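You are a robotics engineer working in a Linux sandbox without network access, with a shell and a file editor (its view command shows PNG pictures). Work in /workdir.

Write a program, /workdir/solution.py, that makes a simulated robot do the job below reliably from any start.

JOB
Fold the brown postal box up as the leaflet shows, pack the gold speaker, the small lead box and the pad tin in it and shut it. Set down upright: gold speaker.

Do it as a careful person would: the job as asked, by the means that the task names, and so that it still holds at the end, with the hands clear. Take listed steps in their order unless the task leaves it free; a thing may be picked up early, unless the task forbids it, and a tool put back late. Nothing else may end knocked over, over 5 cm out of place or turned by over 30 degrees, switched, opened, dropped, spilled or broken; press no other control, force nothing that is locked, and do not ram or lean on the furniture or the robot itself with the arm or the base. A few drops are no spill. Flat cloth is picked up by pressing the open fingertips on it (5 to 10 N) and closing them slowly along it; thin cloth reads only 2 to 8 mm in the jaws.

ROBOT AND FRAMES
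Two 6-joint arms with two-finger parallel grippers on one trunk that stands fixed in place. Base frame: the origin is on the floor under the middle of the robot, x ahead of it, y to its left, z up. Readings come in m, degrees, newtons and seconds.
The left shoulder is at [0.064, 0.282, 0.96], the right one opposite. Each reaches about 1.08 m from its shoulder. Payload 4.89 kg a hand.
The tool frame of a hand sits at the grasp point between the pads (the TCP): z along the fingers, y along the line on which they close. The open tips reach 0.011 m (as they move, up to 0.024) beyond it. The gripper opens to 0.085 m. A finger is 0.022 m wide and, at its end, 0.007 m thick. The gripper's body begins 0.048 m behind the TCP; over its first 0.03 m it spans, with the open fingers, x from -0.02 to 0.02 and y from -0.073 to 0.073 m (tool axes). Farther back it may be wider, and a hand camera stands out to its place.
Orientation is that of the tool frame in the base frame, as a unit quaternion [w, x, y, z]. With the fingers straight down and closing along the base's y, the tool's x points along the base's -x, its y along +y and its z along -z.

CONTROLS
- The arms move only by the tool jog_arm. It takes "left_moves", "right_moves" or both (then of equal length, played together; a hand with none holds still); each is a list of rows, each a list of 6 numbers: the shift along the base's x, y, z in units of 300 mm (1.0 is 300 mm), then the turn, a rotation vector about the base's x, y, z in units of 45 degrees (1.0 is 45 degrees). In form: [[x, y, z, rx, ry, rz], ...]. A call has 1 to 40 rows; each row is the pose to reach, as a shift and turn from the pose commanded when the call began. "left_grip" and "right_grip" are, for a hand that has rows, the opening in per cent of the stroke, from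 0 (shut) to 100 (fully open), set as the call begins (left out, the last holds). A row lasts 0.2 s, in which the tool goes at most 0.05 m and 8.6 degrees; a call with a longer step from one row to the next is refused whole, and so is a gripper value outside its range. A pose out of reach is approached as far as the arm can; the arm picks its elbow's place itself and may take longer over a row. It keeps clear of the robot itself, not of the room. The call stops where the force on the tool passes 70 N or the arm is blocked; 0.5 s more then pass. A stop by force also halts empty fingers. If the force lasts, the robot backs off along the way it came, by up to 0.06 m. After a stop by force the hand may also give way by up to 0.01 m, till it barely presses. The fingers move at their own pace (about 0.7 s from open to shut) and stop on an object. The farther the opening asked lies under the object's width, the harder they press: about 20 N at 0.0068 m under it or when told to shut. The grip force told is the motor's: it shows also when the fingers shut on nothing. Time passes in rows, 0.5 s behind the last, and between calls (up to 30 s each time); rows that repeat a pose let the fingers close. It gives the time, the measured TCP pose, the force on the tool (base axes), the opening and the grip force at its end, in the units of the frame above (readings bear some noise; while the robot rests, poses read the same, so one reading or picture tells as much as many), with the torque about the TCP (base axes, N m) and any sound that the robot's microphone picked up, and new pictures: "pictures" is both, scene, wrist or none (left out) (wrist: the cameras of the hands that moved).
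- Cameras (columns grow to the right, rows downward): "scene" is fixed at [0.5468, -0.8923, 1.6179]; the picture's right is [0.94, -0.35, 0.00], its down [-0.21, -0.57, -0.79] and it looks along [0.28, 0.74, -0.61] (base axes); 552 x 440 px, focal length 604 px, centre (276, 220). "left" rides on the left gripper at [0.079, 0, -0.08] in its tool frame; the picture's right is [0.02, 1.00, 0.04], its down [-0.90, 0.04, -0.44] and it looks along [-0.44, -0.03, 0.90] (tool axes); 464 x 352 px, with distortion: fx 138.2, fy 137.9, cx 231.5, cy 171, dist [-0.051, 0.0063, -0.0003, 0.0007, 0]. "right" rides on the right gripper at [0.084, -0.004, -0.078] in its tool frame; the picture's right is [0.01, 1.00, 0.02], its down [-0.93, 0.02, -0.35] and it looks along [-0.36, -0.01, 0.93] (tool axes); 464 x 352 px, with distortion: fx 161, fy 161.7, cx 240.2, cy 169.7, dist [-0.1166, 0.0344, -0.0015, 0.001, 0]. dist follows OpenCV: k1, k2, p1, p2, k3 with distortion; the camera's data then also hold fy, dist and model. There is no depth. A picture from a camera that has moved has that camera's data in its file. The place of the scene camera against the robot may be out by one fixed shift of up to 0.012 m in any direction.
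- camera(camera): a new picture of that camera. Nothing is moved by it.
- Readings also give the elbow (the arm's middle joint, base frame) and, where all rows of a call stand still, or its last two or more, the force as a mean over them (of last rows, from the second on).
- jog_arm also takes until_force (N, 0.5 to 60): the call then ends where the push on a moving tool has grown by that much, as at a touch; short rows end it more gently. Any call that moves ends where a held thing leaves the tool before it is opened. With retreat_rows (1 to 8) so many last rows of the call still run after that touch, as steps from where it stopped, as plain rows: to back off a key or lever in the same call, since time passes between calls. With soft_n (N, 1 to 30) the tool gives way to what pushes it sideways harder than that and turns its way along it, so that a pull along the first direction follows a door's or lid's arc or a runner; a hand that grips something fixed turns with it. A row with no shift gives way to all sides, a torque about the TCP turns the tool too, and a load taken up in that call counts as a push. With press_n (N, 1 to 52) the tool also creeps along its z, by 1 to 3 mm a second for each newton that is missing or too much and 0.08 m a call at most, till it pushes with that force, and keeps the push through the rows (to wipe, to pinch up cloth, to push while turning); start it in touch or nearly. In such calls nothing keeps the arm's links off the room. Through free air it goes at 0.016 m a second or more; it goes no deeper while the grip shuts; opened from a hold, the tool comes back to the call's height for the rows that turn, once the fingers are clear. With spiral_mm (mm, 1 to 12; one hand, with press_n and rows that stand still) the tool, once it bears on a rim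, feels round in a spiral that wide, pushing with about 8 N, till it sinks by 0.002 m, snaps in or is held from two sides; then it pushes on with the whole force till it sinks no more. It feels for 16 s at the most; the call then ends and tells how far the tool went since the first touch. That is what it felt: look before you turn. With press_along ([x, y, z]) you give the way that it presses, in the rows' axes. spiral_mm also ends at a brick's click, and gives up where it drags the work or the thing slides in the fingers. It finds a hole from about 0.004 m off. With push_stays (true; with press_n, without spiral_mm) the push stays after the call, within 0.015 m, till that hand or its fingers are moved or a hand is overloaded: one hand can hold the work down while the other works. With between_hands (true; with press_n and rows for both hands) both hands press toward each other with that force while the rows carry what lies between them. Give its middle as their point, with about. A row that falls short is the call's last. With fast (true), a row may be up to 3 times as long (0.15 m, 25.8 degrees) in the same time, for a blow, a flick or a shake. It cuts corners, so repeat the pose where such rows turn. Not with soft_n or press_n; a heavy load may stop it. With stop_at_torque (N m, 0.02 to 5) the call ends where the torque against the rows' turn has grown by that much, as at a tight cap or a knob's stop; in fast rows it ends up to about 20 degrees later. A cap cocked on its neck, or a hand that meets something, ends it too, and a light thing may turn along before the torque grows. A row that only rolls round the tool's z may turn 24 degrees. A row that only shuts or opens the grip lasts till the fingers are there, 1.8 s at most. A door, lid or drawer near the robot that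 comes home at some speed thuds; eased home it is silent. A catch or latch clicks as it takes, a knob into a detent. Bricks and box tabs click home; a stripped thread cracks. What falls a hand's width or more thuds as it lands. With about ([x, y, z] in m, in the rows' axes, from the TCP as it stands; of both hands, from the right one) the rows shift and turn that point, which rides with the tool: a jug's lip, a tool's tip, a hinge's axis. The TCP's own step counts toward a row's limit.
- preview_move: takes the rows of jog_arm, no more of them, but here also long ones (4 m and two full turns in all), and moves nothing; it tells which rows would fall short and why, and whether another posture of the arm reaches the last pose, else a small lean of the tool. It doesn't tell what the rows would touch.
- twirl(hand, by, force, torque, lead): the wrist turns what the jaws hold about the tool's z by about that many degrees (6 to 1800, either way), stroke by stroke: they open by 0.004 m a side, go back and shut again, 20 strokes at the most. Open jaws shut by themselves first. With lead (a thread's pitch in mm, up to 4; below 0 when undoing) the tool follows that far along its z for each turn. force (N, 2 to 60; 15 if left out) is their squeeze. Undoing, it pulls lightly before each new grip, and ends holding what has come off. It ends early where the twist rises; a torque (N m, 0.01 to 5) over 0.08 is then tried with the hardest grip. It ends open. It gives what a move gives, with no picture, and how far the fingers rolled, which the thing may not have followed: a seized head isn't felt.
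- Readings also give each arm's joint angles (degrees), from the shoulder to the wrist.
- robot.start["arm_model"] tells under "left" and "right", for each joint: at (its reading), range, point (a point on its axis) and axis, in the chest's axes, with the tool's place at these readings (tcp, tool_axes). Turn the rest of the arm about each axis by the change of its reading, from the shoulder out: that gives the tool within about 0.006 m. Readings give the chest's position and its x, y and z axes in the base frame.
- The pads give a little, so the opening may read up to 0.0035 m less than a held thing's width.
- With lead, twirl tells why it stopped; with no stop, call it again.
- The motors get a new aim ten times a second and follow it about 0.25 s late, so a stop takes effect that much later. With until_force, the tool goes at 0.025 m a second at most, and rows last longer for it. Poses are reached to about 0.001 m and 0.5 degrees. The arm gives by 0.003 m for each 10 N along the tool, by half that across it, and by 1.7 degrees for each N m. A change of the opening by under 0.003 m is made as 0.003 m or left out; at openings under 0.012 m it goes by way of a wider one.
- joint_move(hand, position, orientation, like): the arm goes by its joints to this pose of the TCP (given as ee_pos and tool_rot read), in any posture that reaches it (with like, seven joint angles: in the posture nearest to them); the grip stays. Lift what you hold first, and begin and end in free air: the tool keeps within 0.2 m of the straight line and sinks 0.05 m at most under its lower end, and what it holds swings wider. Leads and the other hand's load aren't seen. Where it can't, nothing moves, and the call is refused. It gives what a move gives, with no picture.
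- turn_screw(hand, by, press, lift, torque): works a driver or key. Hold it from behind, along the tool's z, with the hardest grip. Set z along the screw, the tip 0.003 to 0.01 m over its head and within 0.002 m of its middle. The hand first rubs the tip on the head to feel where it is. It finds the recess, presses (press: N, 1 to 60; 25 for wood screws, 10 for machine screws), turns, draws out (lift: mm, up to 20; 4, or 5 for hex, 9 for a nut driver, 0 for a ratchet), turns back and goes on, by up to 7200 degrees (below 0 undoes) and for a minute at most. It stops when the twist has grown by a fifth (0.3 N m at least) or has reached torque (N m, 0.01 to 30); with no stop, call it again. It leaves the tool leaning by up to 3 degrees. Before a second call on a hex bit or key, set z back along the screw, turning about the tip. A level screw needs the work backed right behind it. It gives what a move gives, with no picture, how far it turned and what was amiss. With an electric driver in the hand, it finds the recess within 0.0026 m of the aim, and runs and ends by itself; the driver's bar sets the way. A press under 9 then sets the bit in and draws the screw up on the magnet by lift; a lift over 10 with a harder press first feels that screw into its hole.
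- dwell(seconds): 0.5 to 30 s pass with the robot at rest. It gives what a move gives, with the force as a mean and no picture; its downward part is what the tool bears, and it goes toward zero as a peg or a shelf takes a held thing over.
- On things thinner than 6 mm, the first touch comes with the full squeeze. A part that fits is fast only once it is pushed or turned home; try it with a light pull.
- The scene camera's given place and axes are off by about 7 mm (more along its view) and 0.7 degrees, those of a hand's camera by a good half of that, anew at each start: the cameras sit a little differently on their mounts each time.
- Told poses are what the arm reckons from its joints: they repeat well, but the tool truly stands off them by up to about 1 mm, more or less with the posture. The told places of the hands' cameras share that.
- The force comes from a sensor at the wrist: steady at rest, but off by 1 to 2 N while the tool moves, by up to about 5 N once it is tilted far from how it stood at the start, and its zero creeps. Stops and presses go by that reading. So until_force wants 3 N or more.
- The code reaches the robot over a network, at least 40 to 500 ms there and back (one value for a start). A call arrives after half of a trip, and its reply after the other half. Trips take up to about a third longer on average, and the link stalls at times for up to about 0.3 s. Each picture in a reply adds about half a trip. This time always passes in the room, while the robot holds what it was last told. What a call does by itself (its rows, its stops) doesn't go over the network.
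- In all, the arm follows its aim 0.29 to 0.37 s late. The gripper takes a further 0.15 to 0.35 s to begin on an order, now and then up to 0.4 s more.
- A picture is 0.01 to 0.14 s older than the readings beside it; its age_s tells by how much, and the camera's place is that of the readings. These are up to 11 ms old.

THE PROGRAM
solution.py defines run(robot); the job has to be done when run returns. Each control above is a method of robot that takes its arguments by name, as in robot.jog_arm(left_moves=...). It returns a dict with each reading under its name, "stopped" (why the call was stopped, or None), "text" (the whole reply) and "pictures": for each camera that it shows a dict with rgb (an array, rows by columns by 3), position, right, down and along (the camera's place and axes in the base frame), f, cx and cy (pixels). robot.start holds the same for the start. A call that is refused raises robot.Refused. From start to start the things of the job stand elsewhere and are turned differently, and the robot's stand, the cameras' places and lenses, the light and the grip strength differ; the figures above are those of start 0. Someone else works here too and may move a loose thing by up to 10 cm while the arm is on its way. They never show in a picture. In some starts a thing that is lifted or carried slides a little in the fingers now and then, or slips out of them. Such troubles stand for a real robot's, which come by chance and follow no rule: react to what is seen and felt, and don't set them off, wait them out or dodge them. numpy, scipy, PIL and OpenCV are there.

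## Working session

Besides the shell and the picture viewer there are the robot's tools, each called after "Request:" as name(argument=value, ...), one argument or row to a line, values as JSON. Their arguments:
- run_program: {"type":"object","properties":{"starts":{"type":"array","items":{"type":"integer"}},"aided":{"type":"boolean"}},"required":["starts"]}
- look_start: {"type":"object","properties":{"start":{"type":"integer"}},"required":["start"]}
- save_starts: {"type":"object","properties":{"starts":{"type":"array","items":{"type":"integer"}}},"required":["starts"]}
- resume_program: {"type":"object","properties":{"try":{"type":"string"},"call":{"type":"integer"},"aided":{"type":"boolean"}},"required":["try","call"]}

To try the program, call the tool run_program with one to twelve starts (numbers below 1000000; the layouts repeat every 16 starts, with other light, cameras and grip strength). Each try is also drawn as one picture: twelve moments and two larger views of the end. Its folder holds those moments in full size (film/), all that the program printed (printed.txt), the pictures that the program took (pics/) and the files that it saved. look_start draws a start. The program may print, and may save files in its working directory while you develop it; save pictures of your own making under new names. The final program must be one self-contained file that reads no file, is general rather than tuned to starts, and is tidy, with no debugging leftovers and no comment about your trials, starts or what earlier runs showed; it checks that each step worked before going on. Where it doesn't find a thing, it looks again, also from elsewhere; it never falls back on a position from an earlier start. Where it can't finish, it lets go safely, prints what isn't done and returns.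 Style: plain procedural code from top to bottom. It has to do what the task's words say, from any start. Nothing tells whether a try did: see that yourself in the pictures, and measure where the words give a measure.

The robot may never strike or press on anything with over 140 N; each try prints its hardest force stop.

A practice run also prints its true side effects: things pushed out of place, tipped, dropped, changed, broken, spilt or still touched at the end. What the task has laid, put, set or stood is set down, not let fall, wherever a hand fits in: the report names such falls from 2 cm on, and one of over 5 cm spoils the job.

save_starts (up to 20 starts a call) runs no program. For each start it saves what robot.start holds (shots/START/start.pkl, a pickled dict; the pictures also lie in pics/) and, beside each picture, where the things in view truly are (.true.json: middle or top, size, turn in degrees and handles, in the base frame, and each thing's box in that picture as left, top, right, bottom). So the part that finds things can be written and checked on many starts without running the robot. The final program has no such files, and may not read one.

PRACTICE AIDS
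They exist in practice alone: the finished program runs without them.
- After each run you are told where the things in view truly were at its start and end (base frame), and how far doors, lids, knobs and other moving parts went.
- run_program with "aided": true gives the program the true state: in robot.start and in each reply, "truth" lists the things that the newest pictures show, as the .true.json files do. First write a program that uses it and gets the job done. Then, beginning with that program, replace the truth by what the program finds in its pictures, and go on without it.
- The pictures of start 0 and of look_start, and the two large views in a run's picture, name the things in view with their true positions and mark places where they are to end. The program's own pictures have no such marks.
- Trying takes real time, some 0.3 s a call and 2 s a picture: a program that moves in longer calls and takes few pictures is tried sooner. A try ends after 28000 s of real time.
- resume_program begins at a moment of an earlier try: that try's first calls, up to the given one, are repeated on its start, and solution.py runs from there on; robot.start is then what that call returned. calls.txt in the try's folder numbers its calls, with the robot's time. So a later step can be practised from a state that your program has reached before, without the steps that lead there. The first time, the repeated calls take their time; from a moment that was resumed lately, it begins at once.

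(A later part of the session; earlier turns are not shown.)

View /workdir/tmp/a.png

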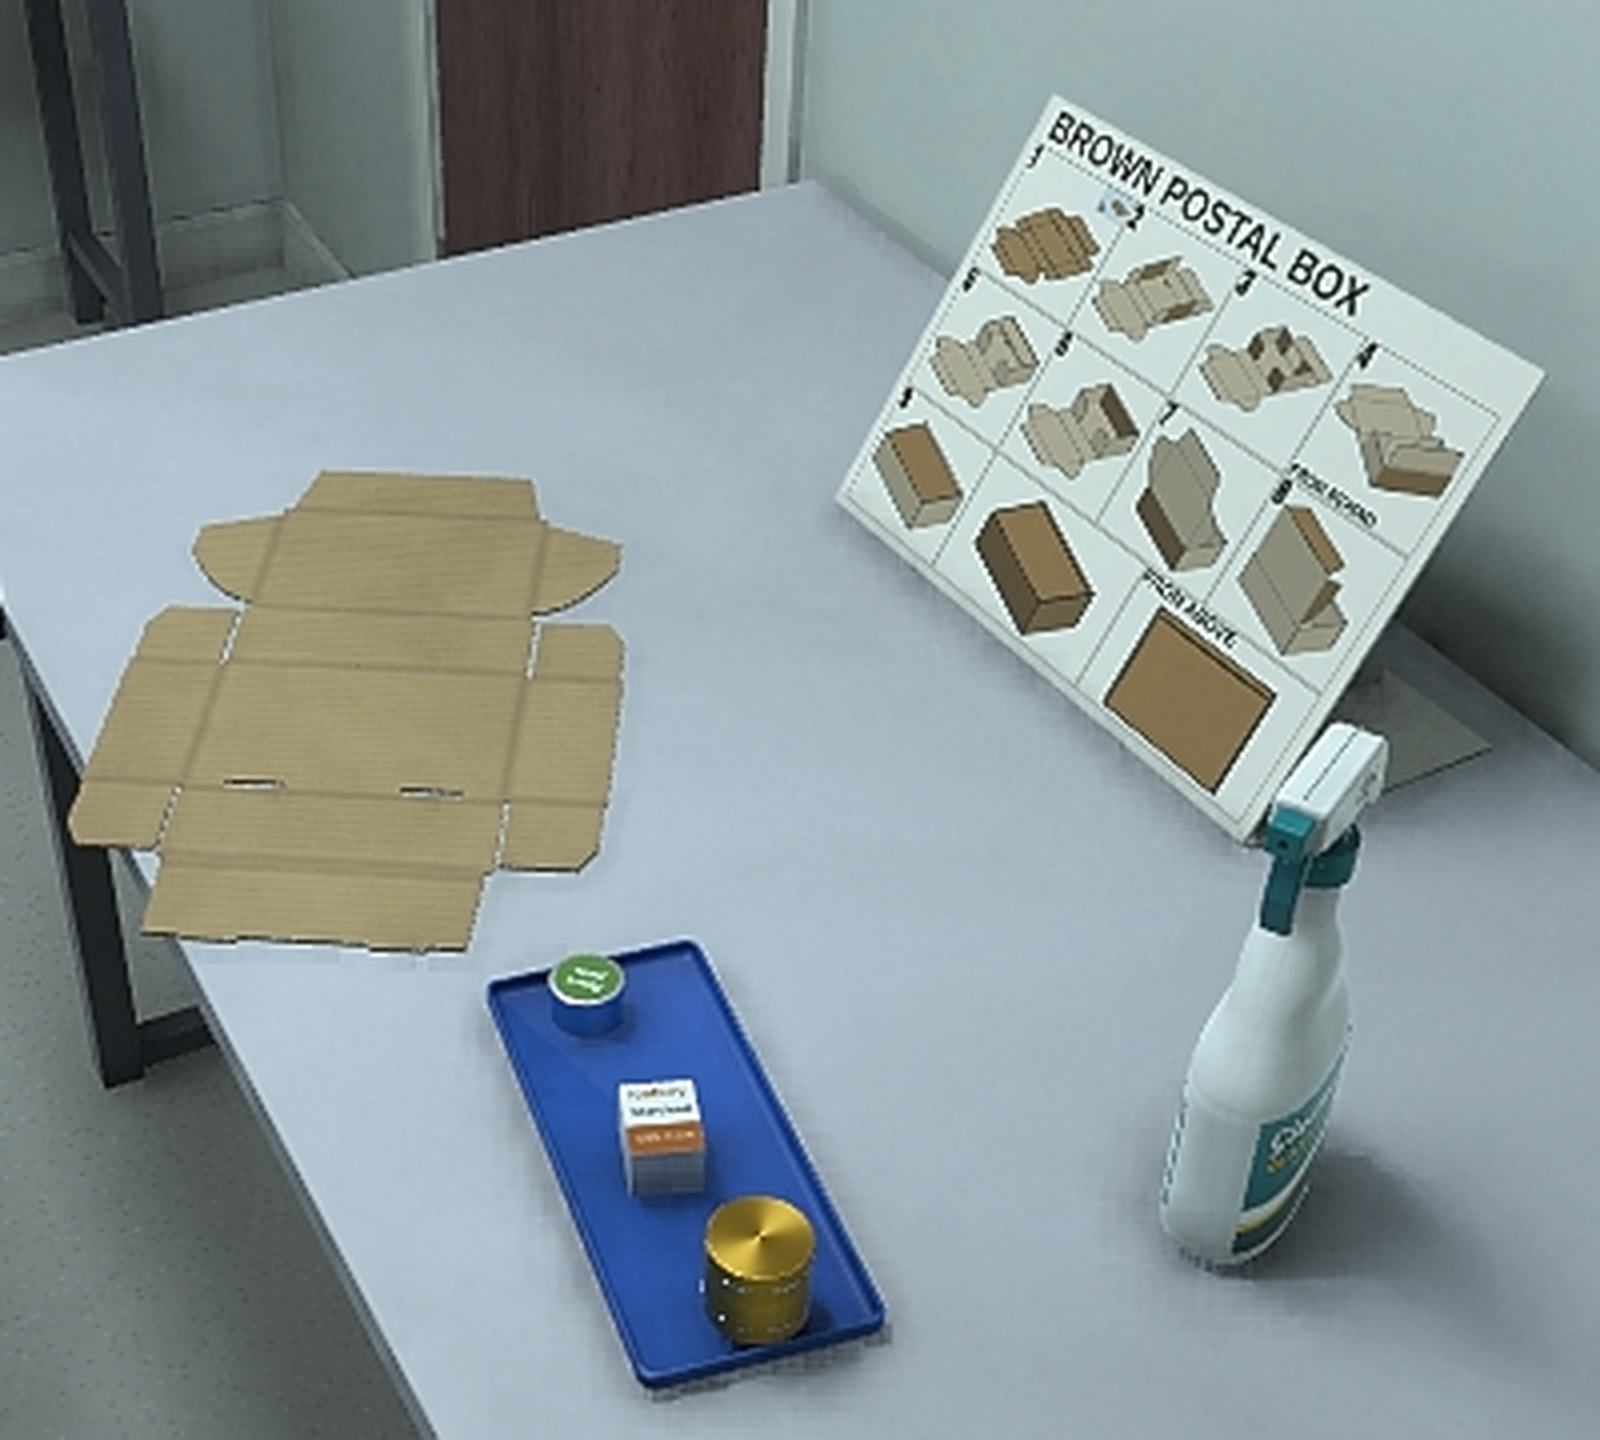

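View /workdir/tmp/m0.png

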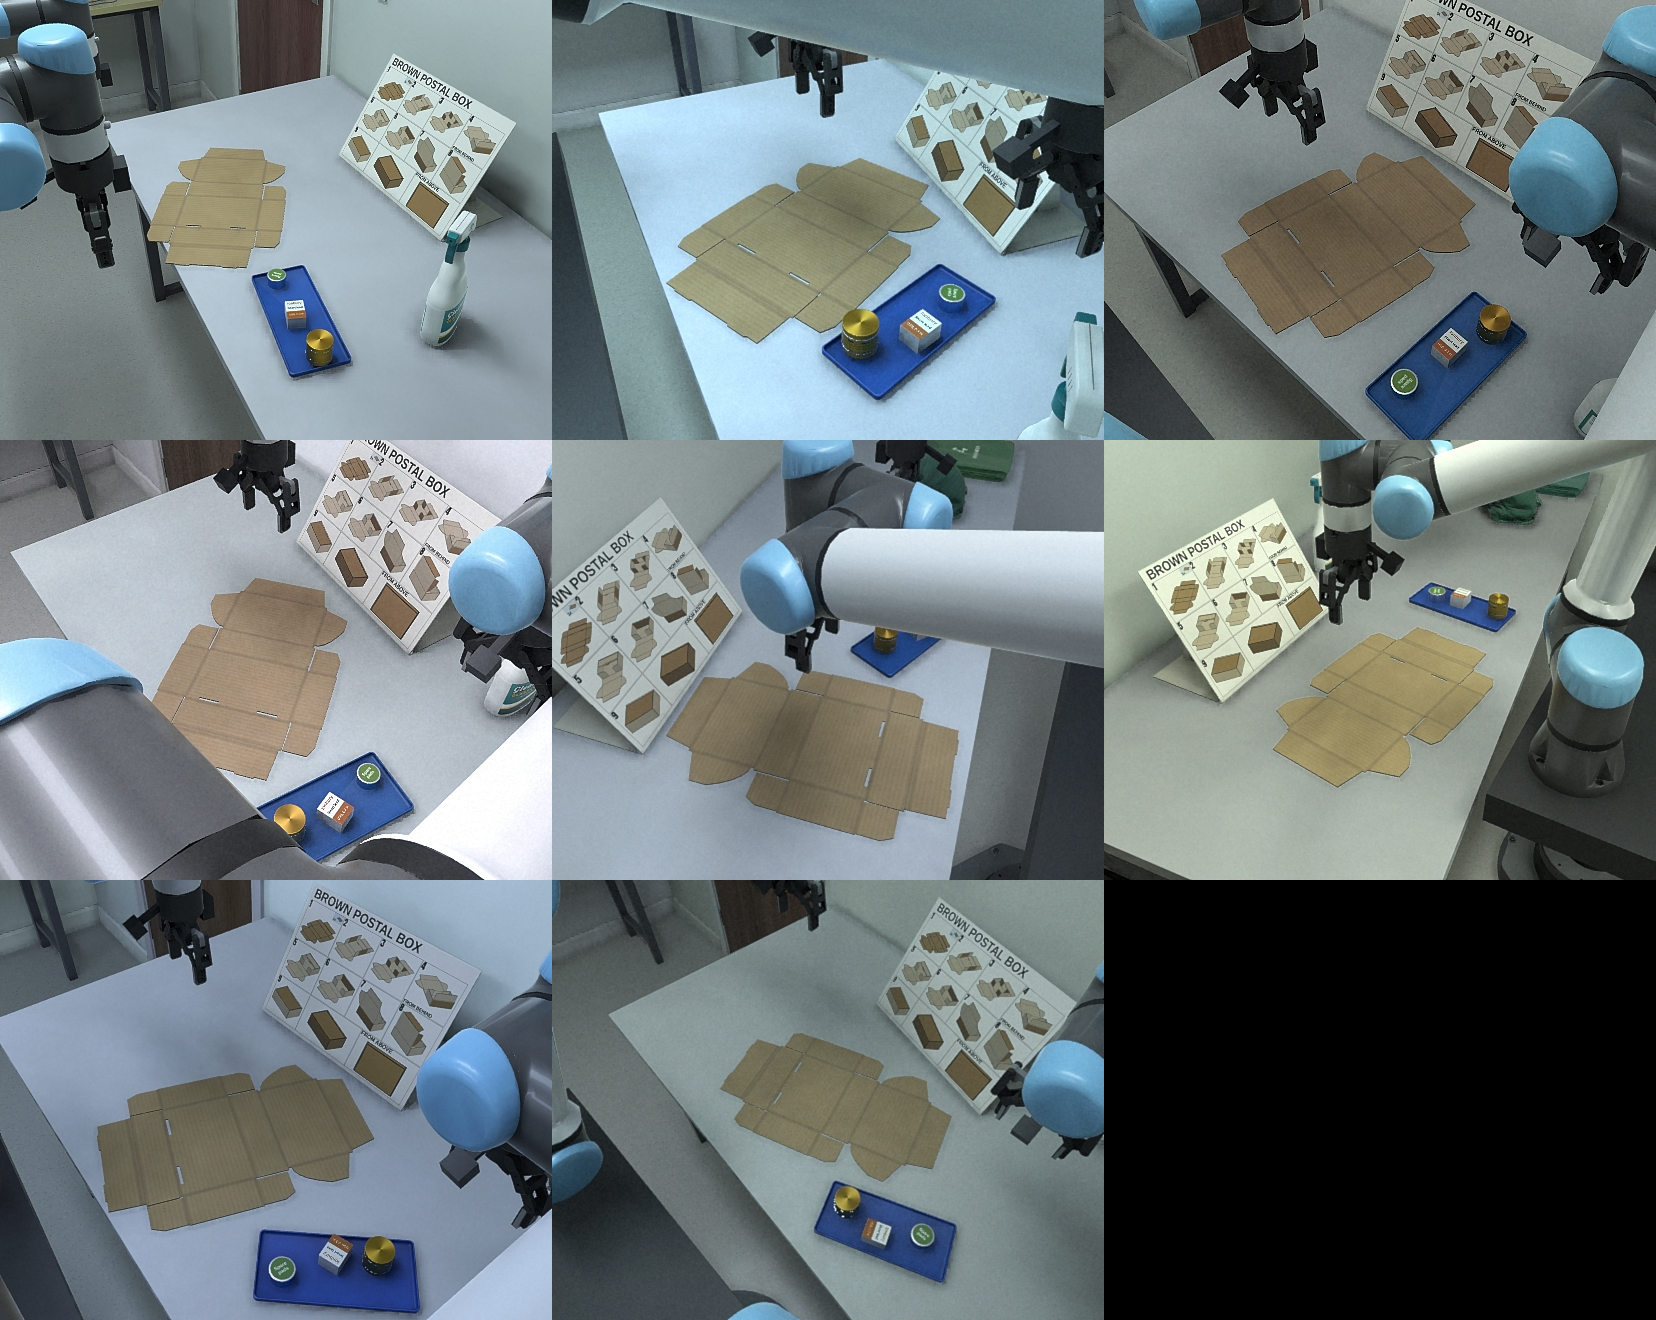

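View /workdir/tmp/m1.png

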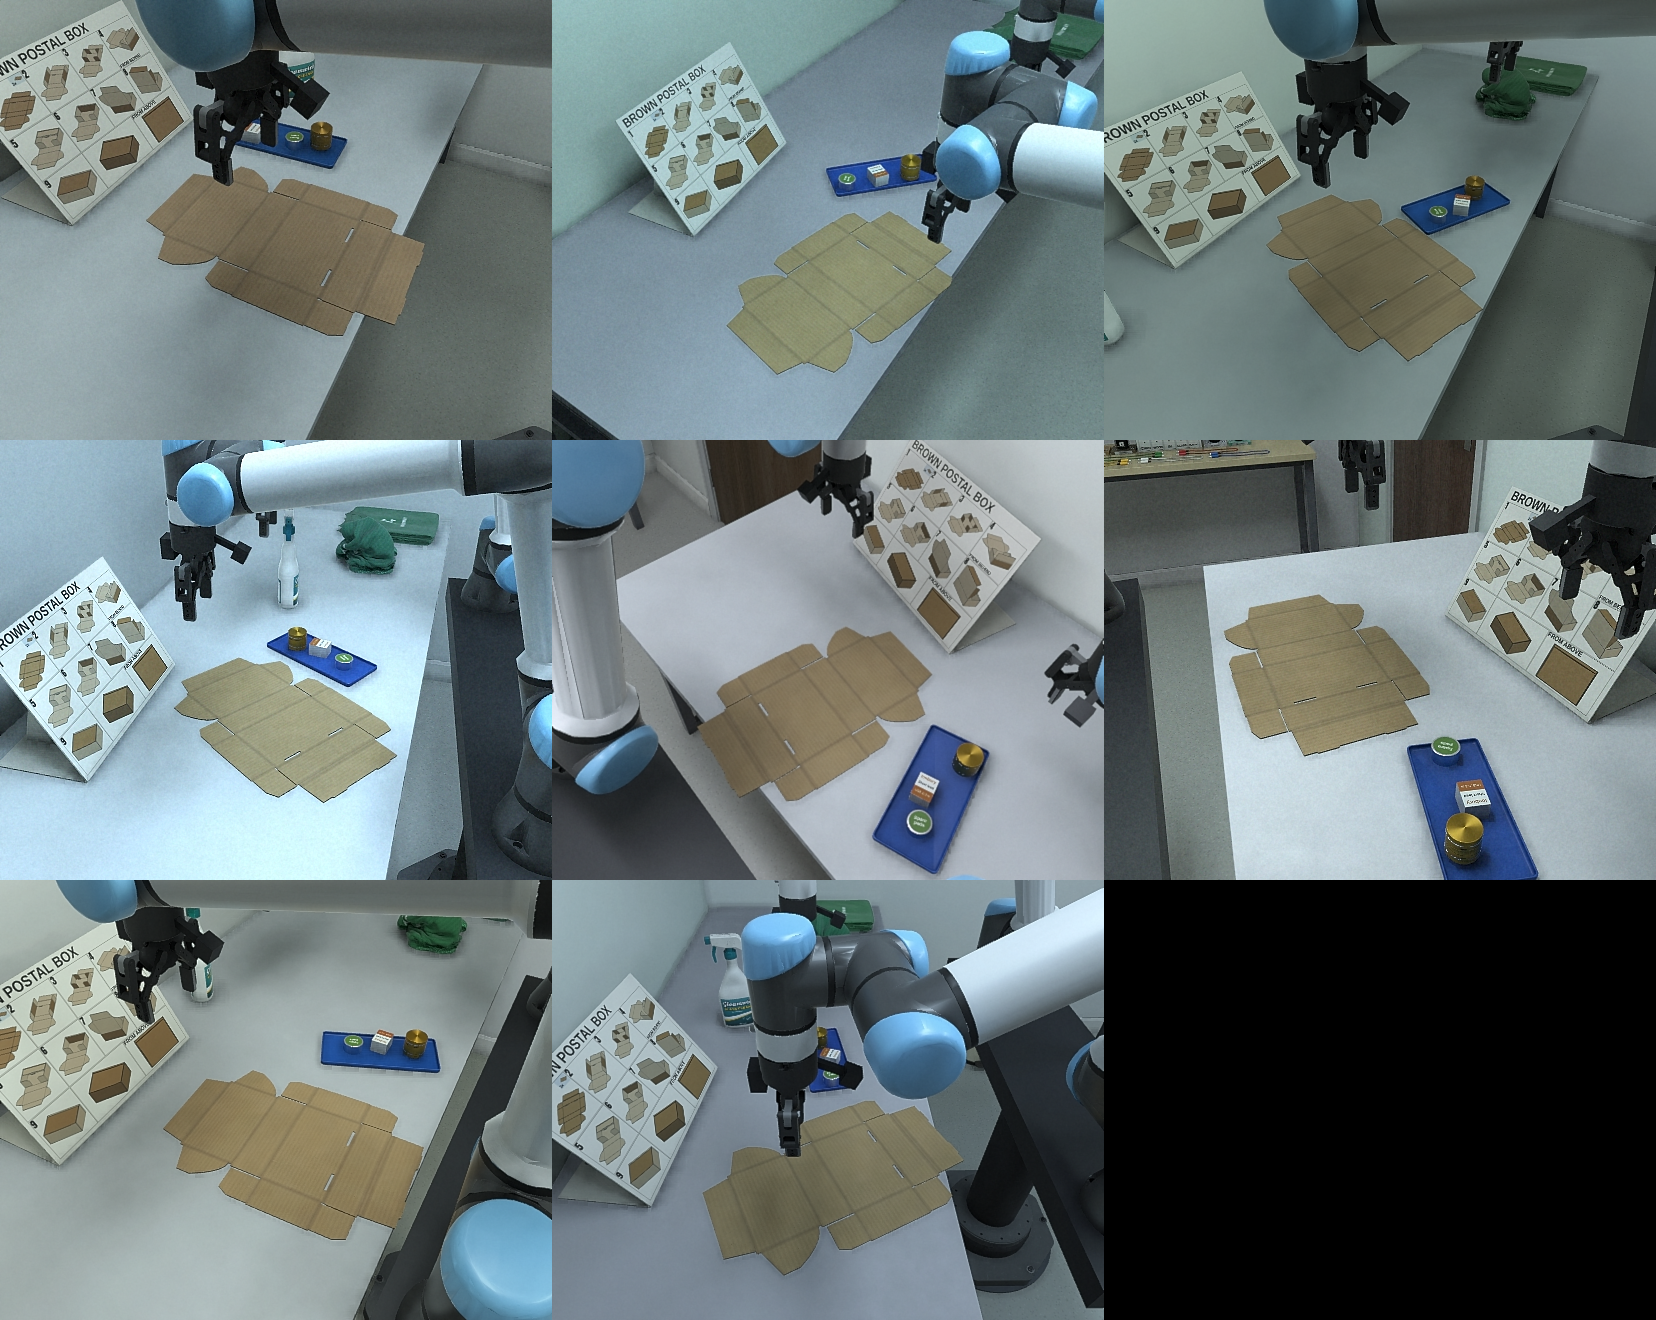

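```bash
cd /workdir; python3 -c "import mujoco; print(mujoco.__version__)"; python3 -m pip list 2>/dev/null | head -50; python3 -c "
import cv2,numpy as np
im=cv2.imread('shots/6/pics/000_scene.png')
src=np.float32([[318,9],[480,93],[403,229],[259,131]])
H=cv2.getPerspectiveTransform(src,np.float32([[0,0],[1400,0],[1400,1050],[0,1050]]))
cv2.imwrite('tmp/a.png',cv2.warpPerspective(im,H,(1400,1050),flags=cv2.INTER_CUBIC))
import json
for i in [1,6,7,13]:
    print('---',i)
    seen={}
    for c in ['scene','left','right']:
      for t in json.load(open(f'shots/{i}/pics/000_{c}.true.json'))['things']: seen[t['name']]=t
    b=seen['brown postal box']; a=np.radians(b['yaw']); R=np.array([[np.cos(a),np.sin(a),0],[-np.sin(a),np.cos(a),0],[0,0,1]]); c=np.array(b['centre'])
    print(b)
    f=lambda p:np.round(R@(np.array(p)-c)*1000).astype(int).tolist()
    for n,t in seen.items():
        if 'moves' in t: print(n[17:],'c',f(t['centre']),'piv',f(t['pivot']),'ax',np.round(R@t['axis']),[f(h) for h in t.get('handles',[])],t['shut_open'],t['now'])
"
```

```text
3.10.0
--- 1
{'name': 'brown postal box', 'centre': [0.489, 0.056, 0.744], 'size': [0.21, 0.13, 0.003], 'yaw': -64.0, 'tilt': 0, 'foot_top_z': [0.742, 0.745], 'box': [389, -475, 1108, 102]}
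back wall c [0, 97, 0] piv [0, 64, 0] ax [ 1. -0.  0.] [] [90.0, 0.0] -0.0
lid c [1, 189, 0] piv [0, 128, 0] ax [ 1. -0.  0.] [] [90.0, 0.0] -0.0
left back ear c [-137, 91, 0] piv [-137, 63, 0] ax [ 1. -0.  0.] [[-124, 114, 0]] [90.0, 0.0] 0.0
left side c [-137, 0, 0] piv [-106, 0, 0] ax [0. 1. 0.] [] [90.0, 0.0] -0.0
right back ear c [136, 90, 0] piv [138, 61, 0] ax [ 1. -0.  0.] [[132, 113, 0]] [90.0, 0.0] 0.0
left lid wing c [-123, 192, 0] piv [-99, 189, 0] ax [0. 1. 0.] [[-147, 207, 0]] [90.0, 0.0] 0.0
right side c [136, -1, 0] piv [104, -1, 0] ax [-0. -1.  0.] [] [90.0, 0.0] -0.0
front wall c [-1, -98, 0] piv [-1, -65, 0] ax [-1.  0.  0.] [] [90.0, 0.0] -0.0
right lid wing c [124, 191, 0] piv [101, 188, 0] ax [-0. -1.  0.] [[148, 206, 0]] [90.0, 0.0] 0.0
--- 6
{'name': 'brown postal box', 'centre': [0.479, 0.227, 0.742], 'size': [0.208, 0.137, 0.003], 'yaw': -106.0, 'tilt': 0, 'foot_top_z': [0.74, 0.743], 'box': [359, 36, 456, 126]}
left side c [-134, 1, 0] piv [-104, 1, 0] ax [0. 1. 0.] [] [90.0, 0.0] 0.0
left back ear c [-134, 96, 0] piv [-135, 66, 0] ax [ 1. -0.  0.] [[-121, 118, 0]] [90.0, 0.0] 0.0
left front ear c [-135, -95, 0] piv [-136, -64, 0] ax [-1.  0.  0.] [[-123, -119, 0]] [90.0, 0.0] -0.0
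left lid wing c [-120, 196, 0] piv [-99, 192, 0] ax [0. 1. 0.] [[-142, 212, 0]] [90.0, 0.0] 0.0
back wall c [0, 98, 0] piv [0, 69, 0] ax [ 1. -0.  0.] [] [90.0, 0.0] -0.0
front wall c [-1, -98, 0] piv [-1, -69, 0] ax [-1.  0.  0.] [] [90.0, 0.0] -0.0
wall top c [-2, -132, 0] piv [-2, -128, 0] ax [-1.  0.  0.] [] [90.0, 0.0] -0.0
lid c [1, 192, 0] piv [1, 128, 0] ax [ 1. -0.  0.] [] [90.0, 0.0] -0.0
inner wall c [-2, -165, 0] piv [-2, -135, 0] ax [-1.  0.  0.] [[-2, -186, 0]] [90.0, 0.0] -0.0
--- 7
{'name': 'brown postal box', 'centre': [0.567, 0.203, 0.734], 'size': [0.185, 0.141, 0.003], 'yaw': -160.0, 'tilt': 0, 'foot_top_z': [0.733, 0.736], 'box': [382, 70, 458, 176]}
left front ear c [-124, -96, 0] piv [-126, -67, 0] ax [-1.  0.  0.] [[-112, -118, 0]] [90.0, 0.0] -0.0
lid flap c [-1, 291, 0] piv [-1, 264, 0] ax [ 1. -0.  0.] [[-1, 310, 0]] [90.0, 0.0] -0.0
left side c [-125, 0, 0] piv [-94, 0, 0] ax [0. 1. 0.] [] [90.0, 0.0] -0.0
right lid wing c [111, 202, 0] piv [88, 198, 0] ax [-0. -1.  0.] [[134, 218, 0]] [90.0, 0.0] 0.0
front wall c [0, -102, 0] piv [0, -71, 0] ax [-1.  0.  0.] [] [90.0, 0.0] -0.0
wall top c [-1, -137, 0] piv [-1, -134, 0] ax [-1.  0.  0.] [] [90.0, 0.0] 0.0
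inner wall c [-1, -171, 0] piv [0, -140, 0] ax [-1.  0.  0.] [[-1, -195, 0]] [90.0, 0.0] 0.0
lid c [-1, 198, 0] piv [0, 133, 0] ax [ 1. -0.  0.] [] [90.0, 0.0] -0.0
left back ear c [-125, 96, 0] piv [-126, 67, 0] ax [ 1. -0.  0.] [[-112, 119, 0]] [90.0, 0.0] 0.0
--- 13
{'name': 'brown postal box', 'centre': [0.471, 0.124, 0.735], 'size': [0.209, 0.139, 0.003], 'yaw': 1.0, 'tilt': 0, 'foot_top_z': [0.734, 0.737], 'box': [365, -24, 521, 117]}
right side c [136, 0, 0] piv [105, 0, 0] ax [-0. -1.  0.] [] [90.0, 0.0] -0.0
right front ear c [135, -98, 0] piv [136, -66, 0] ax [-1.  0.  0.] [[131, -122, 0]] [90.0, 0.0] -0.0
front wall c [0, -100, 0] piv [0, -70, 0] ax [-1.  0.  0.] [] [90.0, 0.0] -0.0
right back ear c [136, 96, 0] piv [136, 66, 0] ax [ 1. -0.  0.] [[131, 118, 0]] [90.0, 0.0] 0.0
back wall c [1, 101, 0] piv [0, 70, 0] ax [ 1. -0.  0.] [] [90.0, 0.0] -0.0
wall top c [0, -134, 0] piv [0, -130, 0] ax [-1.  0.  0.] [] [90.0, 0.0] 0.0
inner wall c [0, -167, 0] piv [0, -137, 0] ax [-1.  0.  0.] [[0, -190, 0]] [90.0, 0.0] 0.0
left side c [-135, 0, 0] piv [-105, 1, 0] ax [0. 1. 0.] [] [90.0, 0.0] -0.0
right lid wing c [123, 199, 0] piv [101, 195, 0] ax [-0. -1.  0.] [[146, 214, 0]] [90.0, 0.0] 0.0
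```

View /workdir/tmp/a.png

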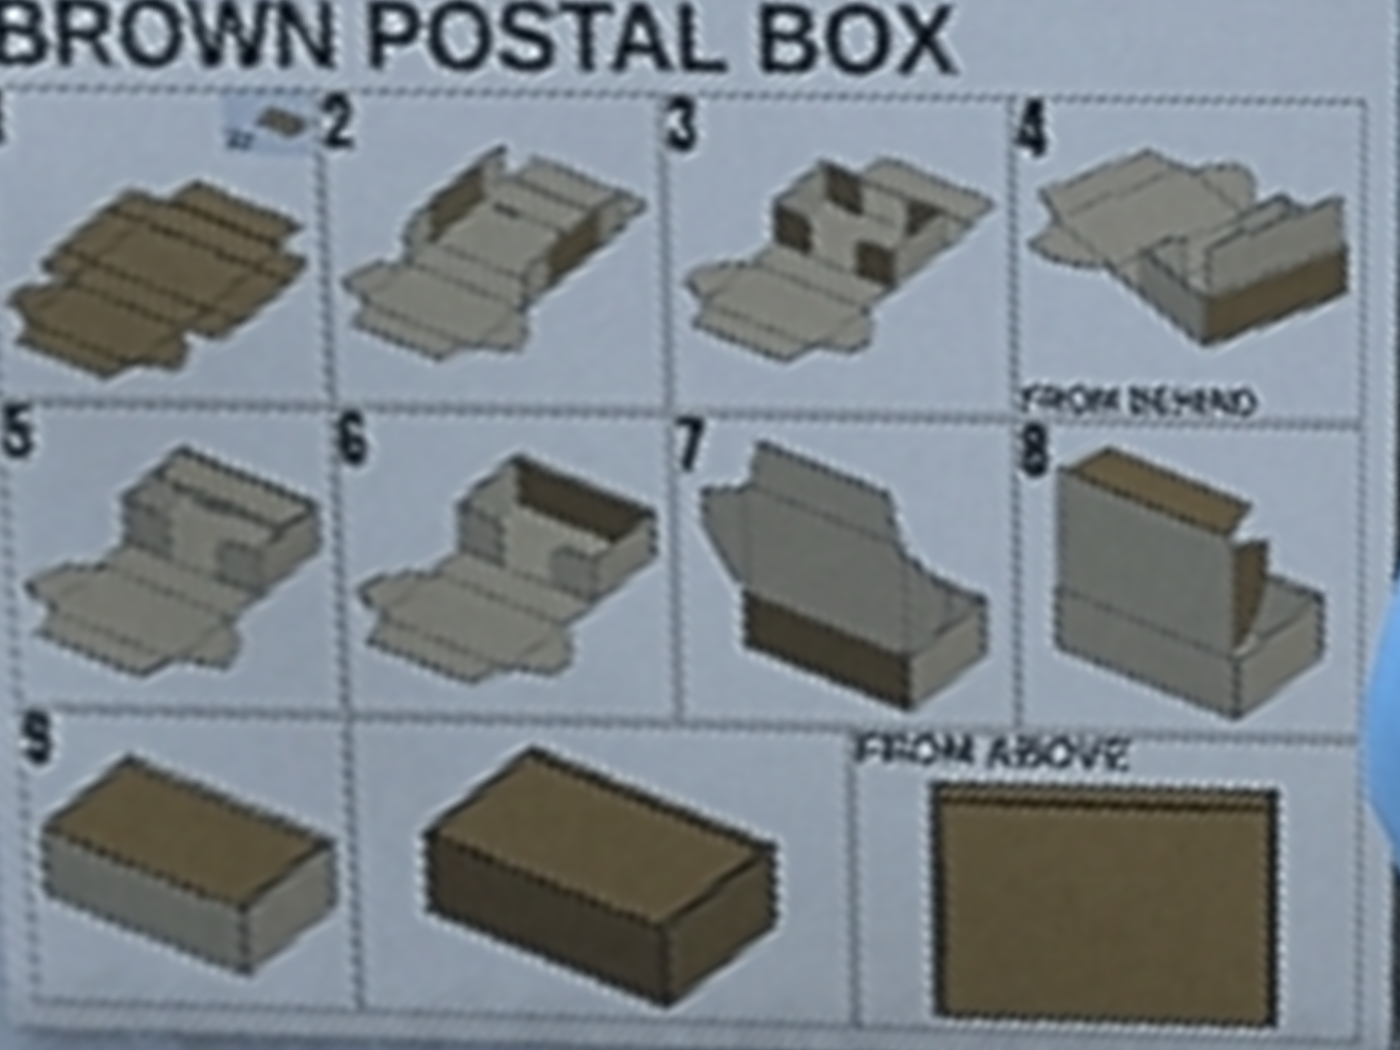

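```bash
mkdir -p /workdir/dev; cd /workdir; cat > dev/lib0.py <<'EOF'
import numpy as np, json, pickle
from scipy.spatial.transform import Rotation as Rot, Slerp
H2=('left','right')
class S: pass
def rot_of(q): return Rot.from_quat([q[1],q[2],q[3],q[0]]).as_matrix()
def init(robot):
    S.robot=robot; S.r=robot.start; S.cmd={}; S.T={}; S.n=0
    for h in H2: sync(h)
    upd(S.r)
def sync(h): S.cmd[h]=(np.array(S.r[h+'_ee_pos']),rot_of(S.r[h+'_tool_rot']))
def upd(r):
    t=r.get('truth')
    if t is None: return {}
    if isinstance(t,dict): t=t.get('things',t)
    d={x['name'].replace('brown postal box','').strip() or 'box':x for x in t}
    S.T.update(d); return d
def look(cam='scene',tag=''):
    r=S.robot.camera(camera=cam); S.n+=1; d=upd(r)
    b=d.get('box',{})
    print(S.n,tag,'box',b.get('centre'),b.get('yaw'),b.get('tilt'),{''.join(w[0] for w in k.split()):v['now'] for k,v in d.items() if 'now' in v and abs(v['now'])>0.5})
    return r
def path(p0,R0,wps,v,w):
    out=[]
    for p,R in wps:
        p=np.array(p,float); rv=Rot.from_matrix(R@R0.T).as_rotvec()
        n=max(1,int(np.ceil(np.linalg.norm(p-p0)/(v*.2)-1e-6)),int(np.ceil(np.degrees(np.linalg.norm(rv))/(w*.2)-1e-6)))
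        out.append((n,p0,R0,p,rv)); p0,R0=p,R
    return out
def move(left=None,right=None,v=.2,w=40,lg=None,rg=None,hold=0,tag='',**kw):
    W={h:x for h,x in zip(H2,(left,right)) if x is not None}
    P={h:path(*S.cmd[h],W[h],v,w) for h in W}
    rows={h:[] for h in W}
    for i in range(len(next(iter(P.values())))):
        n=max(P[h][i][0] for h in W)
        for h in W:
            _,p0,R0,p,rv=P[h][i]
            rows[h]+=[(p0+(p-p0)*k/n,Rot.from_rotvec(rv*k/n).as_matrix()@R0) for k in range(1,n+1)]
    for h in W: rows[h]+=[rows[h][-1]]*hold
    N=len(next(iter(rows.values())))
    for a in range(0,N,40):
        args=dict(kw)
        for h in W:
            p0,R0=S.cmd[h]
            args[h+'_moves']=[[float(x) for x in np.r_[(p-p0)/.3,np.degrees(Rot.from_matrix(R@R0.T).as_rotvec())/45]] for p,R in rows[h][a:a+40]]
            g=lg if h=='left' else rg
            if g is not None and a==0: args[h+'_grip']=g
            S.cmd[h]=rows[h][a:a+40][-1]
        S.r=S.robot.jog_arm(**args); S.n+=1
        if S.r['stopped']:
            for h in W: sync(h)
            break
    r=S.r
    extra=[l for l in r['text'].split('\n') if not l.startswith(('left_','right_','chest','time_s'))]
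    print(S.n,tag,'t',r['time_s'],*[f"{h[0]} {r[h+'_ee_pos']} e{np.round((np.array(r[h+'_ee_pos'])-rows[h][-1][0])*1000,1).tolist()} F{r[h+'_wrist_force']} o{r[h+'_opening']}" for h in W],extra or '')
    return r
def Rz(a): return Rot.from_euler('z',a,degrees=True).as_matrix()
def Ry(a): return Rot.from_euler('y',a,degrees=True).as_matrix()
def Rx(a): return Rot.from_euler('x',a,degrees=True).as_matrix()
DOWN=np.diag([-1.,1,-1])
def setbox():
    b=S.T['box']; S.c=np.array([b['centre'][0],b['centre'][1],b['foot_top_z'][0]]); S.B=Rz(b['yaw']); S.L,S.W=b['size'][0]*1000,b['size'][1]*1000
def tip(x,y,z,R,off=(0,0,24.)):
    """pose with tool point off (mm) at box coords (mm); R given in box frame"""
    Rw=S.B@R
    return (S.c+S.B@np.array([x,y,z])/1000-Rw@np.array(off)/1000,Rw)
EOF
cat > dev/e1.py <<'EOF'
def run(robot):
    init(robot); setbox(); L,W=S.L,S.W
    print(list(S.T))
    s=S.T['left side']; H=2000*np.linalg.norm(np.array(s['centre'])-s['pivot']); print(L,W,H)
    R=Rz(90)@DOWN
    Rl=Ry(-15)@R; Rr=Ry(25)@R
    move([tip(-L/2-H-20,0,30,R)],[tip(L/2-30,0,30,Rr)],lg=0,rg=0)
    move([tip(-L/2-H-20,0,-10,R)],until_force=4); print(S.r['text'])
    move([S.cmd['left']],hold=2)
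    for z in (3,1,0,-1,-2,0.5):
        move([tip(-L/2-H-20,0,z,R)],hold=2,tag=f'z{z}')
    move(right=[tip(L/2-30,0,3,Rr)],v=.05,hold=2)
    look()
    e=(0,-7,24)
    move([tip(-L/2-H-5,0,3,Rl,e)],v=.05,hold=2)
    Rl=Ry(5)@R
    move([tip(-L/2-H-5,0,1,Rl,e)],v=.05,hold=2)
    for d in (2,0,-1,-2):
        move([tip(-L/2-H-d,0,1,Rl,e)],v=.05,hold=2,tag=f'd{d}')
    r=H-2
    for a in (5,10,20,30):
        move([tip(-L/2-r*np.cos(np.radians(a)),0,1+r*np.sin(np.radians(a)),Rl,e)],v=.03,hold=2,tag=f'a{a}')
    look(); look('left'); look('right')
    r=H-15
    for a in (35,60,90):
        move([tip(-L/2-r*np.cos(np.radians(a))-1.5,0,1+r*np.sin(np.radians(a)),R,e)],v=.05,hold=2,tag=f'a{a}')
    look()
    move([tip(-L/2-60,0,r,R,e)],v=.05)
    look()
    robot.dwell(seconds=10); S.n+=1
    look()
    for a in (110,130,150):
        Rl=Ry(-(a-90)*.7)@R
        move([tip(-L/2-r*np.cos(np.radians(b)),0,2+r*np.sin(np.radians(b)),Rl,e) for b in range(60,a+1,10)],v=.1,hold=2,tag=f'a{a}')
        look()
        move([tip(-L/2-r*np.cos(np.radians(b)),0,2+r*np.sin(np.radians(b)),Rl,e) for b in range(a,40,-10)]+[tip(-L/2-60,0,r,R,e)],v=.1)
        look()
EOF
cat dev/lib0.py dev/e1.py > solution.py
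```

```text
(no output)
```

Request:
run_program(
  starts=[6],
  aided=true,
)

```text
start 6: the program ran to its end; ended at 80 s after 44 calls; force stops 0; side effects: post box is still touched; picture: runs/002_start6/film.png
truly, at the start (base frame, m): brown postal box middle [0.479, 0.227, 0.742], turned -106.0 degrees; gold speaker middle [0.584, -0.137, 0.768], turned 31.0 degrees; brown postal box inside top [0.481, 0.227, 0.743], turned -106.0 degrees; small lead box middle [0.534, -0.093, 0.759], turned 112.0 degrees; pad tin middle [0.448, -0.07, 0.756], turned -2.0 degrees; brown postal box left side middle [0.517, 0.356, 0.742], turned to 0.0 degrees (shut 90.0, open 0.0); brown postal box left back ear middle [0.608, 0.329, 0.742], turned to 0.0 degrees (shut 90.0, open 0.0); brown postal box left front ear middle [0.425, 0.383, 0.742], turned to -0.0 degrees (shut 90.0, open 0.0); spray bottle middle [0.801, -0.327, 0.875], turned -148.0 degrees; brown postal box left lid wing middle [0.7, 0.288, 0.742], turned to 0.0 degrees (shut 90.0, open 0.0); brown postal box back wall middle [0.573, 0.2, 0.742], turned to -0.0 degrees (shut 90.0, open 0.0); brown postal box front wall middle [0.385, 0.255, 0.742], turned to -0.0 degrees (shut 90.0, open 0.0); order tray middle [0.524, -0.11, 0.746], turned -128.0 degrees; brown postal box wall top middle [0.353, 0.265, 0.742], turned to -0.0 degrees (shut 90.0, open 0.0); brown postal box lid middle [0.663, 0.173, 0.742], turned to -0.0 degrees (shut 90.0, open 0.0); brown postal box inner wall middle [0.321, 0.274, 0.742], turned to -0.0 degrees (shut 90.0, open 0.0)
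truly, at the end (base frame, m): brown postal box middle [0.479, 0.227, 0.742], turned -106.0 degrees; gold speaker middle [0.584, -0.137, 0.768], turned 31.0 degrees; brown postal box inside top [0.481, 0.227, 0.743], turned -106.0 degrees; small lead box middle [0.534, -0.093, 0.759], turned 112.0 degrees; brown postal box right side middle [0.441, 0.099, 0.742], turned to 0.0 degrees (shut 90.0, open 0.0); brown postal box left side middle [0.517, 0.356, 0.742], turned to -0.0 degrees (shut 90.0, open 0.0); brown postal box right back ear middle [0.532, 0.072, 0.742], turned to 0.0 degrees (shut 90.0, open 0.0); brown postal box right front ear middle [0.349, 0.127, 0.742], turned to -0.0 degrees (shut 90.0, open 0.0); brown postal box left front ear middle [0.425, 0.383, 0.742], turned to 0.0 degrees (shut 90.0, open 0.0); brown postal box left back ear middle [0.608, 0.329, 0.742], turned to 0.0 degrees (shut 90.0, open 0.0); brown postal box back wall middle [0.574, 0.2, 0.742], turned to 0.0 degrees (shut 90.0, open 0.0); brown postal box front wall middle [0.385, 0.255, 0.742], turned to -0.0 degrees (shut 90.0, open 0.0); brown postal box wall top middle [0.353, 0.265, 0.742], turned to -0.0 degrees (shut 90.0, open 0.0); brown postal box inner wall middle [0.322, 0.274, 0.742], turned to 0.0 degrees (shut 90.0, open 0.0); brown postal box right lid wing middle [0.631, 0.056, 0.742], turned to 0.0 degrees (shut 90.0, open 0.0); brown postal box lid middle [0.663, 0.173, 0.742], turned to -0.0 degrees (shut 90.0, open 0.0)
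truly, parts that move: brown postal box left side turns from 90 (shut) to 0 (open) degrees: 0 at the start, 0 to 0 on the way, -0 at the end; brown postal box left back ear turns from 90 (shut) to 0 (open) degrees: 0 at the start, 0 to 0 on the way, 0 at the end; brown postal box left front ear turns from 90 (shut) to 0 (open) degrees: -0 at the start, -0 to -0 on the way, 0 at the end; brown postal box left lid wing turns from 90 (shut) to 0 (open) degrees: 0 at the start, 0 to 0 on the way, -0 at the end; brown postal box back wall turns from 90 (shut) to 0 (open) degrees: -0 at the start, -0 to -0 on the way, 0 at the end; brown postal box front wall turns from 90 (shut) to 0 (open) degrees: -0 at the start, -0 to -0 on the way, -0 at the end; brown postal box wall top turns from 90 (shut) to 0 (open) degrees: -0 at the start, -0 to -0 on the way, -0 at the end; brown postal box lid turns from 90 (shut) to 0 (open) degrees: -0 at the start, -0 to -0 on the way, -0 at the end
ut the tool's z of: [140.0, -200.0]"]
19 a10 t 31.8 l [0.5241, 0.3869, 0.7756] e[-0.7, 0.2, -0.0] F[-0.1, -0.4, -0.9] o0.0 ["left joints allow a turn about the tool's z of: [140.0, -200.0]"]
20 a20 t 33.5 l [0.5235, 0.3845, 0.7854] e[-0.6, 0.3, -0.0] F[0.1, -0.5, -0.2] o0.0 ["left joints allow a turn about the tool's z of: [150.0, -200.0]"]
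21 a30 t 35.2 l [0.5224, 0.3802, 0.7941] e[-0.5, 0.1, -0.5] F[0.2, -0.2, -0.3] o0.0 ["left joints allow a turn about the tool's z of: [150.0, -200.0]"]
22  box [0.479, 0.227, 0.742] -106.0 0 {}
23  box [0.479, 0.227, 0.742] -106.0 0 {}
24  box [0.479, 0.227, 0.742] -106.0 0 {}
25 a35 t 38.1 l [0.5195, 0.3704, 0.7911] e[-0.7, -0.3, 0.2] F[0.0, 0.7, 0.3] o0.0 ["left joints allow a turn about the tool's z of: [140.0, -200.0]"]
26 a60 t 39.9 l [0.5152, 0.3567, 0.8041] e[-1.0, -0.2, -0.0] F[0.8, 0.0, 0.6] o0.0 ["left joints allow a turn about the tool's z of: [150.0, -200.0]"]
27 a90 t 41.8 l [0.5097, 0.3351, 0.8098] e[-0.3, -0.0, -0.4] F[-0.5, 0.1, -0.2] o0.0 ["left joints allow a turn about the tool's z of: [150.0, -190.0]"]
28  box [0.479, 0.227, 0.742] -106.0 0 {}
29  t 44.4 l [0.5254, 0.3912, 0.8091] e[-0.7, -0.2, -0.1] F[0.1, -0.1, 0.3] o0.0 ["left joints allow a turn about the tool's z of: [140.0, -200.0]"]
30  box [0.479, 0.227, 0.742] -106.0 0 {}
32  box [0.479, 0.227, 0.742] -106.0 0 {}
33 a110 t 58.6 l [0.5066, 0.3244, 0.8062] e[-0.3, 0.2, 0.2] F[0.2, 0.5, 0.4] o0.0 ["left joints allow a turn about the tool's z of: [140.0, -200.0]"]
34  box [0.479, 0.227, 0.742] -106.0 0 {}
35  t 61.9 l [0.5258, 0.3912, 0.8094] e[-0.3, -0.2, 0.2] F[0.3, -0.1, -0.1] o0.0 ["left joints allow a turn about the tool's z of: [140.0, -200.0]"]
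36  box [0.479, 0.227, 0.742] -106.0 0 {}
37 a130 t 65.8 l [0.5041, 0.3159, 0.7945] e[-0.4, 0.1, -0.0] F[0.3, 0.5, 1.1] o0.0 ["left joints allow a turn about the tool's z of: [130.0, -210.0]"]
38  box [0.479, 0.227, 0.742] -106.0 0 {}
39  t 69.7 l [0.5254, 0.3911, 0.8095] e[-0.7, -0.3, 0.3] F[0.2, -0.2, 0.3] o0.0 ["left joints allow a turn about the tool's z of: [140.0, -200.0]"]
40  box [0.479, 0.227, 0.742] -106.0 0 {}
41 a150 t 74.4 l [0.5023, 0.3095, 0.7779] e[-0.4, -0.3, 0.2] F[0.2, 1.3, 1.9] o0.0 ["left joints allow a turn about the tool's z of: [130.0, -220.0]"]
42  box [0.479, 0.227, 0.742] -106.0 0 {}
43  t 79.3 l [0.5257, 0.391, 0.8092] e[-0.4, -0.4, 0.0] F[-0.3, -0.5, -0.3] o0.0 ["left joints allow a turn about the tool's z of: [140.0, -200.0]"]
44  box [0.479, 0.227, 0.742] -106.0 0 {}
```

```bash
cd /workdir; ls runs/002_start6 runs/002_start6/*/ | head -60 | tr '\n' ' '; head -42 runs/002_start6/printed.txt | cut -c1-200; head -5 runs/002_start6/calls.txt | cut -c1-300
```

```text
runs/002_start6: calls.txt film film.png pics printed.txt solution.py  runs/002_start6/film/: 00_0s.png 01_12s.png 02_18s.png 03_24s.png 04_36s.png 05_42s.png 06_45s.png 07_56s.png 08_62s.png 09_70s.png 10_75s.png 11_80s.png  runs/002_start6/pics/: 000_left.json 000_left.png 000_right.json 000_right.png 000_scene.json 000_scene.png 014_scene.json 014_scene.png 027_scene.json 027_scene.png 028_left.json 028_left.png 029_right.json 029_right.png 034_scene.json 034_scene.png 036_scene.json 036_scene.png 039_scene.json 039_scene.png 041_scene.json 041_scene.png 043_scene.json 043_scene.png 045_scene.json 045_scene.png 047_scene.json 047_scene.png 049_scene.json 049_scene.png 051_scene.json 051_scene.png ['box', 'gold speaker', 'inside', 'small lead box', 'pad tin', 'left side', 'left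 back ear', 'left front ear', 'spray bottle', 'left lid wing', 'back wall', 'front wall', 'order tray', 'wall top', 'li
208.0 137.0 60.16643582596524
1  t 3.4 l [0.5298, 0.4042, 0.7941] e[0.0, 0.2, 0.1] F[-0.3, -0.7, -0.2] o0.0 r [0.4557, 0.1461, 0.7912] e[-0.1, -0.0, -0.6] F[-0.3, -0.8, 0.9] o0.0 ["left joints allow a turn about the tool's z of: [
2  t 5.9 l [0.5303, 0.404, 0.7641] e[0.5, -0.0, 10.1] F[0.1, 0.4, 1.2] o0.0 ["left joints allow a turn about the tool's z of: [140.0, -200.0]", "stopped in row 1 (left hand): the force on the tool cha
time_s: 5.9
left_ee_pos: [0.5303, 0.404, 0.7641]
left_tool_rot: [-0.001, 0.14, 0.99, -0.001]
left_wrist_force: [0.1, 0.4, 1.2]
left_ft_torque: [-0.08, -0.03, 0.0]
left_opening: 0.0
left_grip_force: 27.9
left_joint angles: [-14.6, 22.9, 0.0, 128.8, 151.6, 90.0, -30.7]
left_elbow: [0.2219, 0.4549, 1.3511]
right_ee_pos: [0.4557, 0.146, 0.7911]
right_tool_rot: [0.031, 0.136, 0.967, 0.213]
right_wrist_force: [-0.1, -0.7, 0.3]
right_ft_torque: [0.11, -0.02, -0.01]
right_opening: 0.0
right_grip_force: 25.7
right_joint angles: [38.9, 37.8, 0.0, 107.0, 165.7, 76.0, 57.4]
right_elbow: [0.2589, -0.251, 1.296]
left joints allow a turn about the tool's z of: [140.0, -200.0]
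chest position: [-0.0001, -0.0001, 0.96]
chest axes: [[1.0, 0.0, 0.0], [0.0, 1.0, 0.0], [0.0, 0.0, 1.0]]
stopped in row 1 (left hand): the force on the tool changed by as much as was asked; the commanded pose now lies on the row's line, as far along as the tool got
3  t 7.4 l [0.5303, 0.404, 0.7641] e[0.0, 0.0, 0.0] F[-0.4, 0.3, 0.5] o0.0 ["left joints allow a turn about the tool's z of: [140.0, -200.0]"]
4 z3 t 9.0 l [0.5295, 0.4046, 0.7672] e[-0.3, 0.6, 0.2] F[0.3, -0.8, -0.1] o0.0 ["left joints allow a turn about the tool's z of: [140.0, -200.0]"]
5 z1 t 10.5 l [0.5293, 0.4047, 0.7651] e[-0.5, 0.7, 0.1] F[-0.4, -0.6, -0.8] o0.0 ["left joints allow a turn about the tool's z of: [140.0, -200.0]"]
6 z0 t 12.0 l [0.5296, 0.4047, 0.7641] e[-0.2, 0.7, 0.1] F[0.3, 0.3, -0.4] o0.0 ["left joints allow a turn about the tool's z of: [140.0, -200.0]"]
7 z-1 t 13.5 l [0.5296, 0.4047, 0.7641] e[-0.2, 0.7, 1.1] F[-0.7, 0.6, 2.4] o0.0 ["left joints allow a turn about the tool's z of: [140.0, -200.0]"]
8 z-2 t 15.1 l [0.5296, 0.4047, 0.7641] e[-0.2, 0.7, 2.1] F[-1.2, 0.4, 5.0] o0.0 ["left joints allow a turn about the tool's z of: [140.0, -200.0]"]
9 z0.5 t 16.6 l [0.5296, 0.4047, 0.7641] e[-0.2, 0.7, -0.4] F[0.0, 0.2, -0.3] o0.0 ["left joints allow a turn about the tool's z of: [140.0, -200.0]"]
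10  t 18.5 r [0.4557, 0.1464, 0.7664] e[-0.1, 0.3, 1.6] F[-0.4, -1.5, 4.6] o0.0 ["right joints allow a turn about the tool's z of: [110.0, -230.0]"]
11  box [0.479, 0.227, 0.742] -106.0 0 {}
12  t 20.7 l [0.5287, 0.4019, 0.7646] e[-0.5, -0.2, 0.2] F[-0.2, -0.1, 0.2] o0.0 ["left joints allow a turn about the tool's z of: [130.0, -210.0]"]
13  t 22.6 l [0.5272, 0.3945, 0.7658] e[0.2, 0.2, 0.3] F[-0.2, -0.4, 0.4] o0.0 ["left joints allow a turn about the tool's z of: [140.0, -200.0]"]
14 d2 t 24.1 l [0.5262, 0.3915, 0.7659] e[0.1, 0.1, 0.4] F[-0.2, -0.2, -0.4] o0.0 ["left joints allow a turn about the tool's z of: [140.0, -200.0]"]
15 d0 t 25.6 l [0.5249, 0.3896, 0.7659] e[-0.7, 0.1, 0.4] F[-0.2, -0.4, -0.6] o0.0 ["left joints allow a turn about the tool's z of: [140.0, -200.0]"]
16 d-1 t 27.1 l [0.5252, 0.3883, 0.7658] e[-0.1, -0.2, 0.3] F[-0.1, 0.0, -0.5] o0.0 ["left joints allow a turn about the tool's z of: [140.0, -200.0]"]
17 d-2 t 28.7 l [0.5248, 0.3877, 0.7659] e[-0.2, 0.1, 0.4] F[1.1, 1.5, 2.0] o0.0 ["left joints allow a turn about the tool's z of: [140.0, -200.0]"]
18 a5 t 30.2 l [0.5246, 0.3877, 0.7703] e[-0.4, 0.3, -0.3] F[-0.6, 0.2, -0.9] o0.0 ["left joints allow a turn about the tool's z of: [140.0, -200.0]"]
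19 a10 t 31.8 l [0.5241, 0.3869, 0.7756] e[-0.7, 0.2, -0.0] F[-0.1, -0.4, -0.9] o0.0 ["left joints allow a turn about the tool's z of: [140.0, -200.0]"]
1 3.4 s jog_arm
2 5.9 s jog_arm
3 7.4 s jog_arm
4 9.0 s jog_arm
5 10.5 s jog_arm
```

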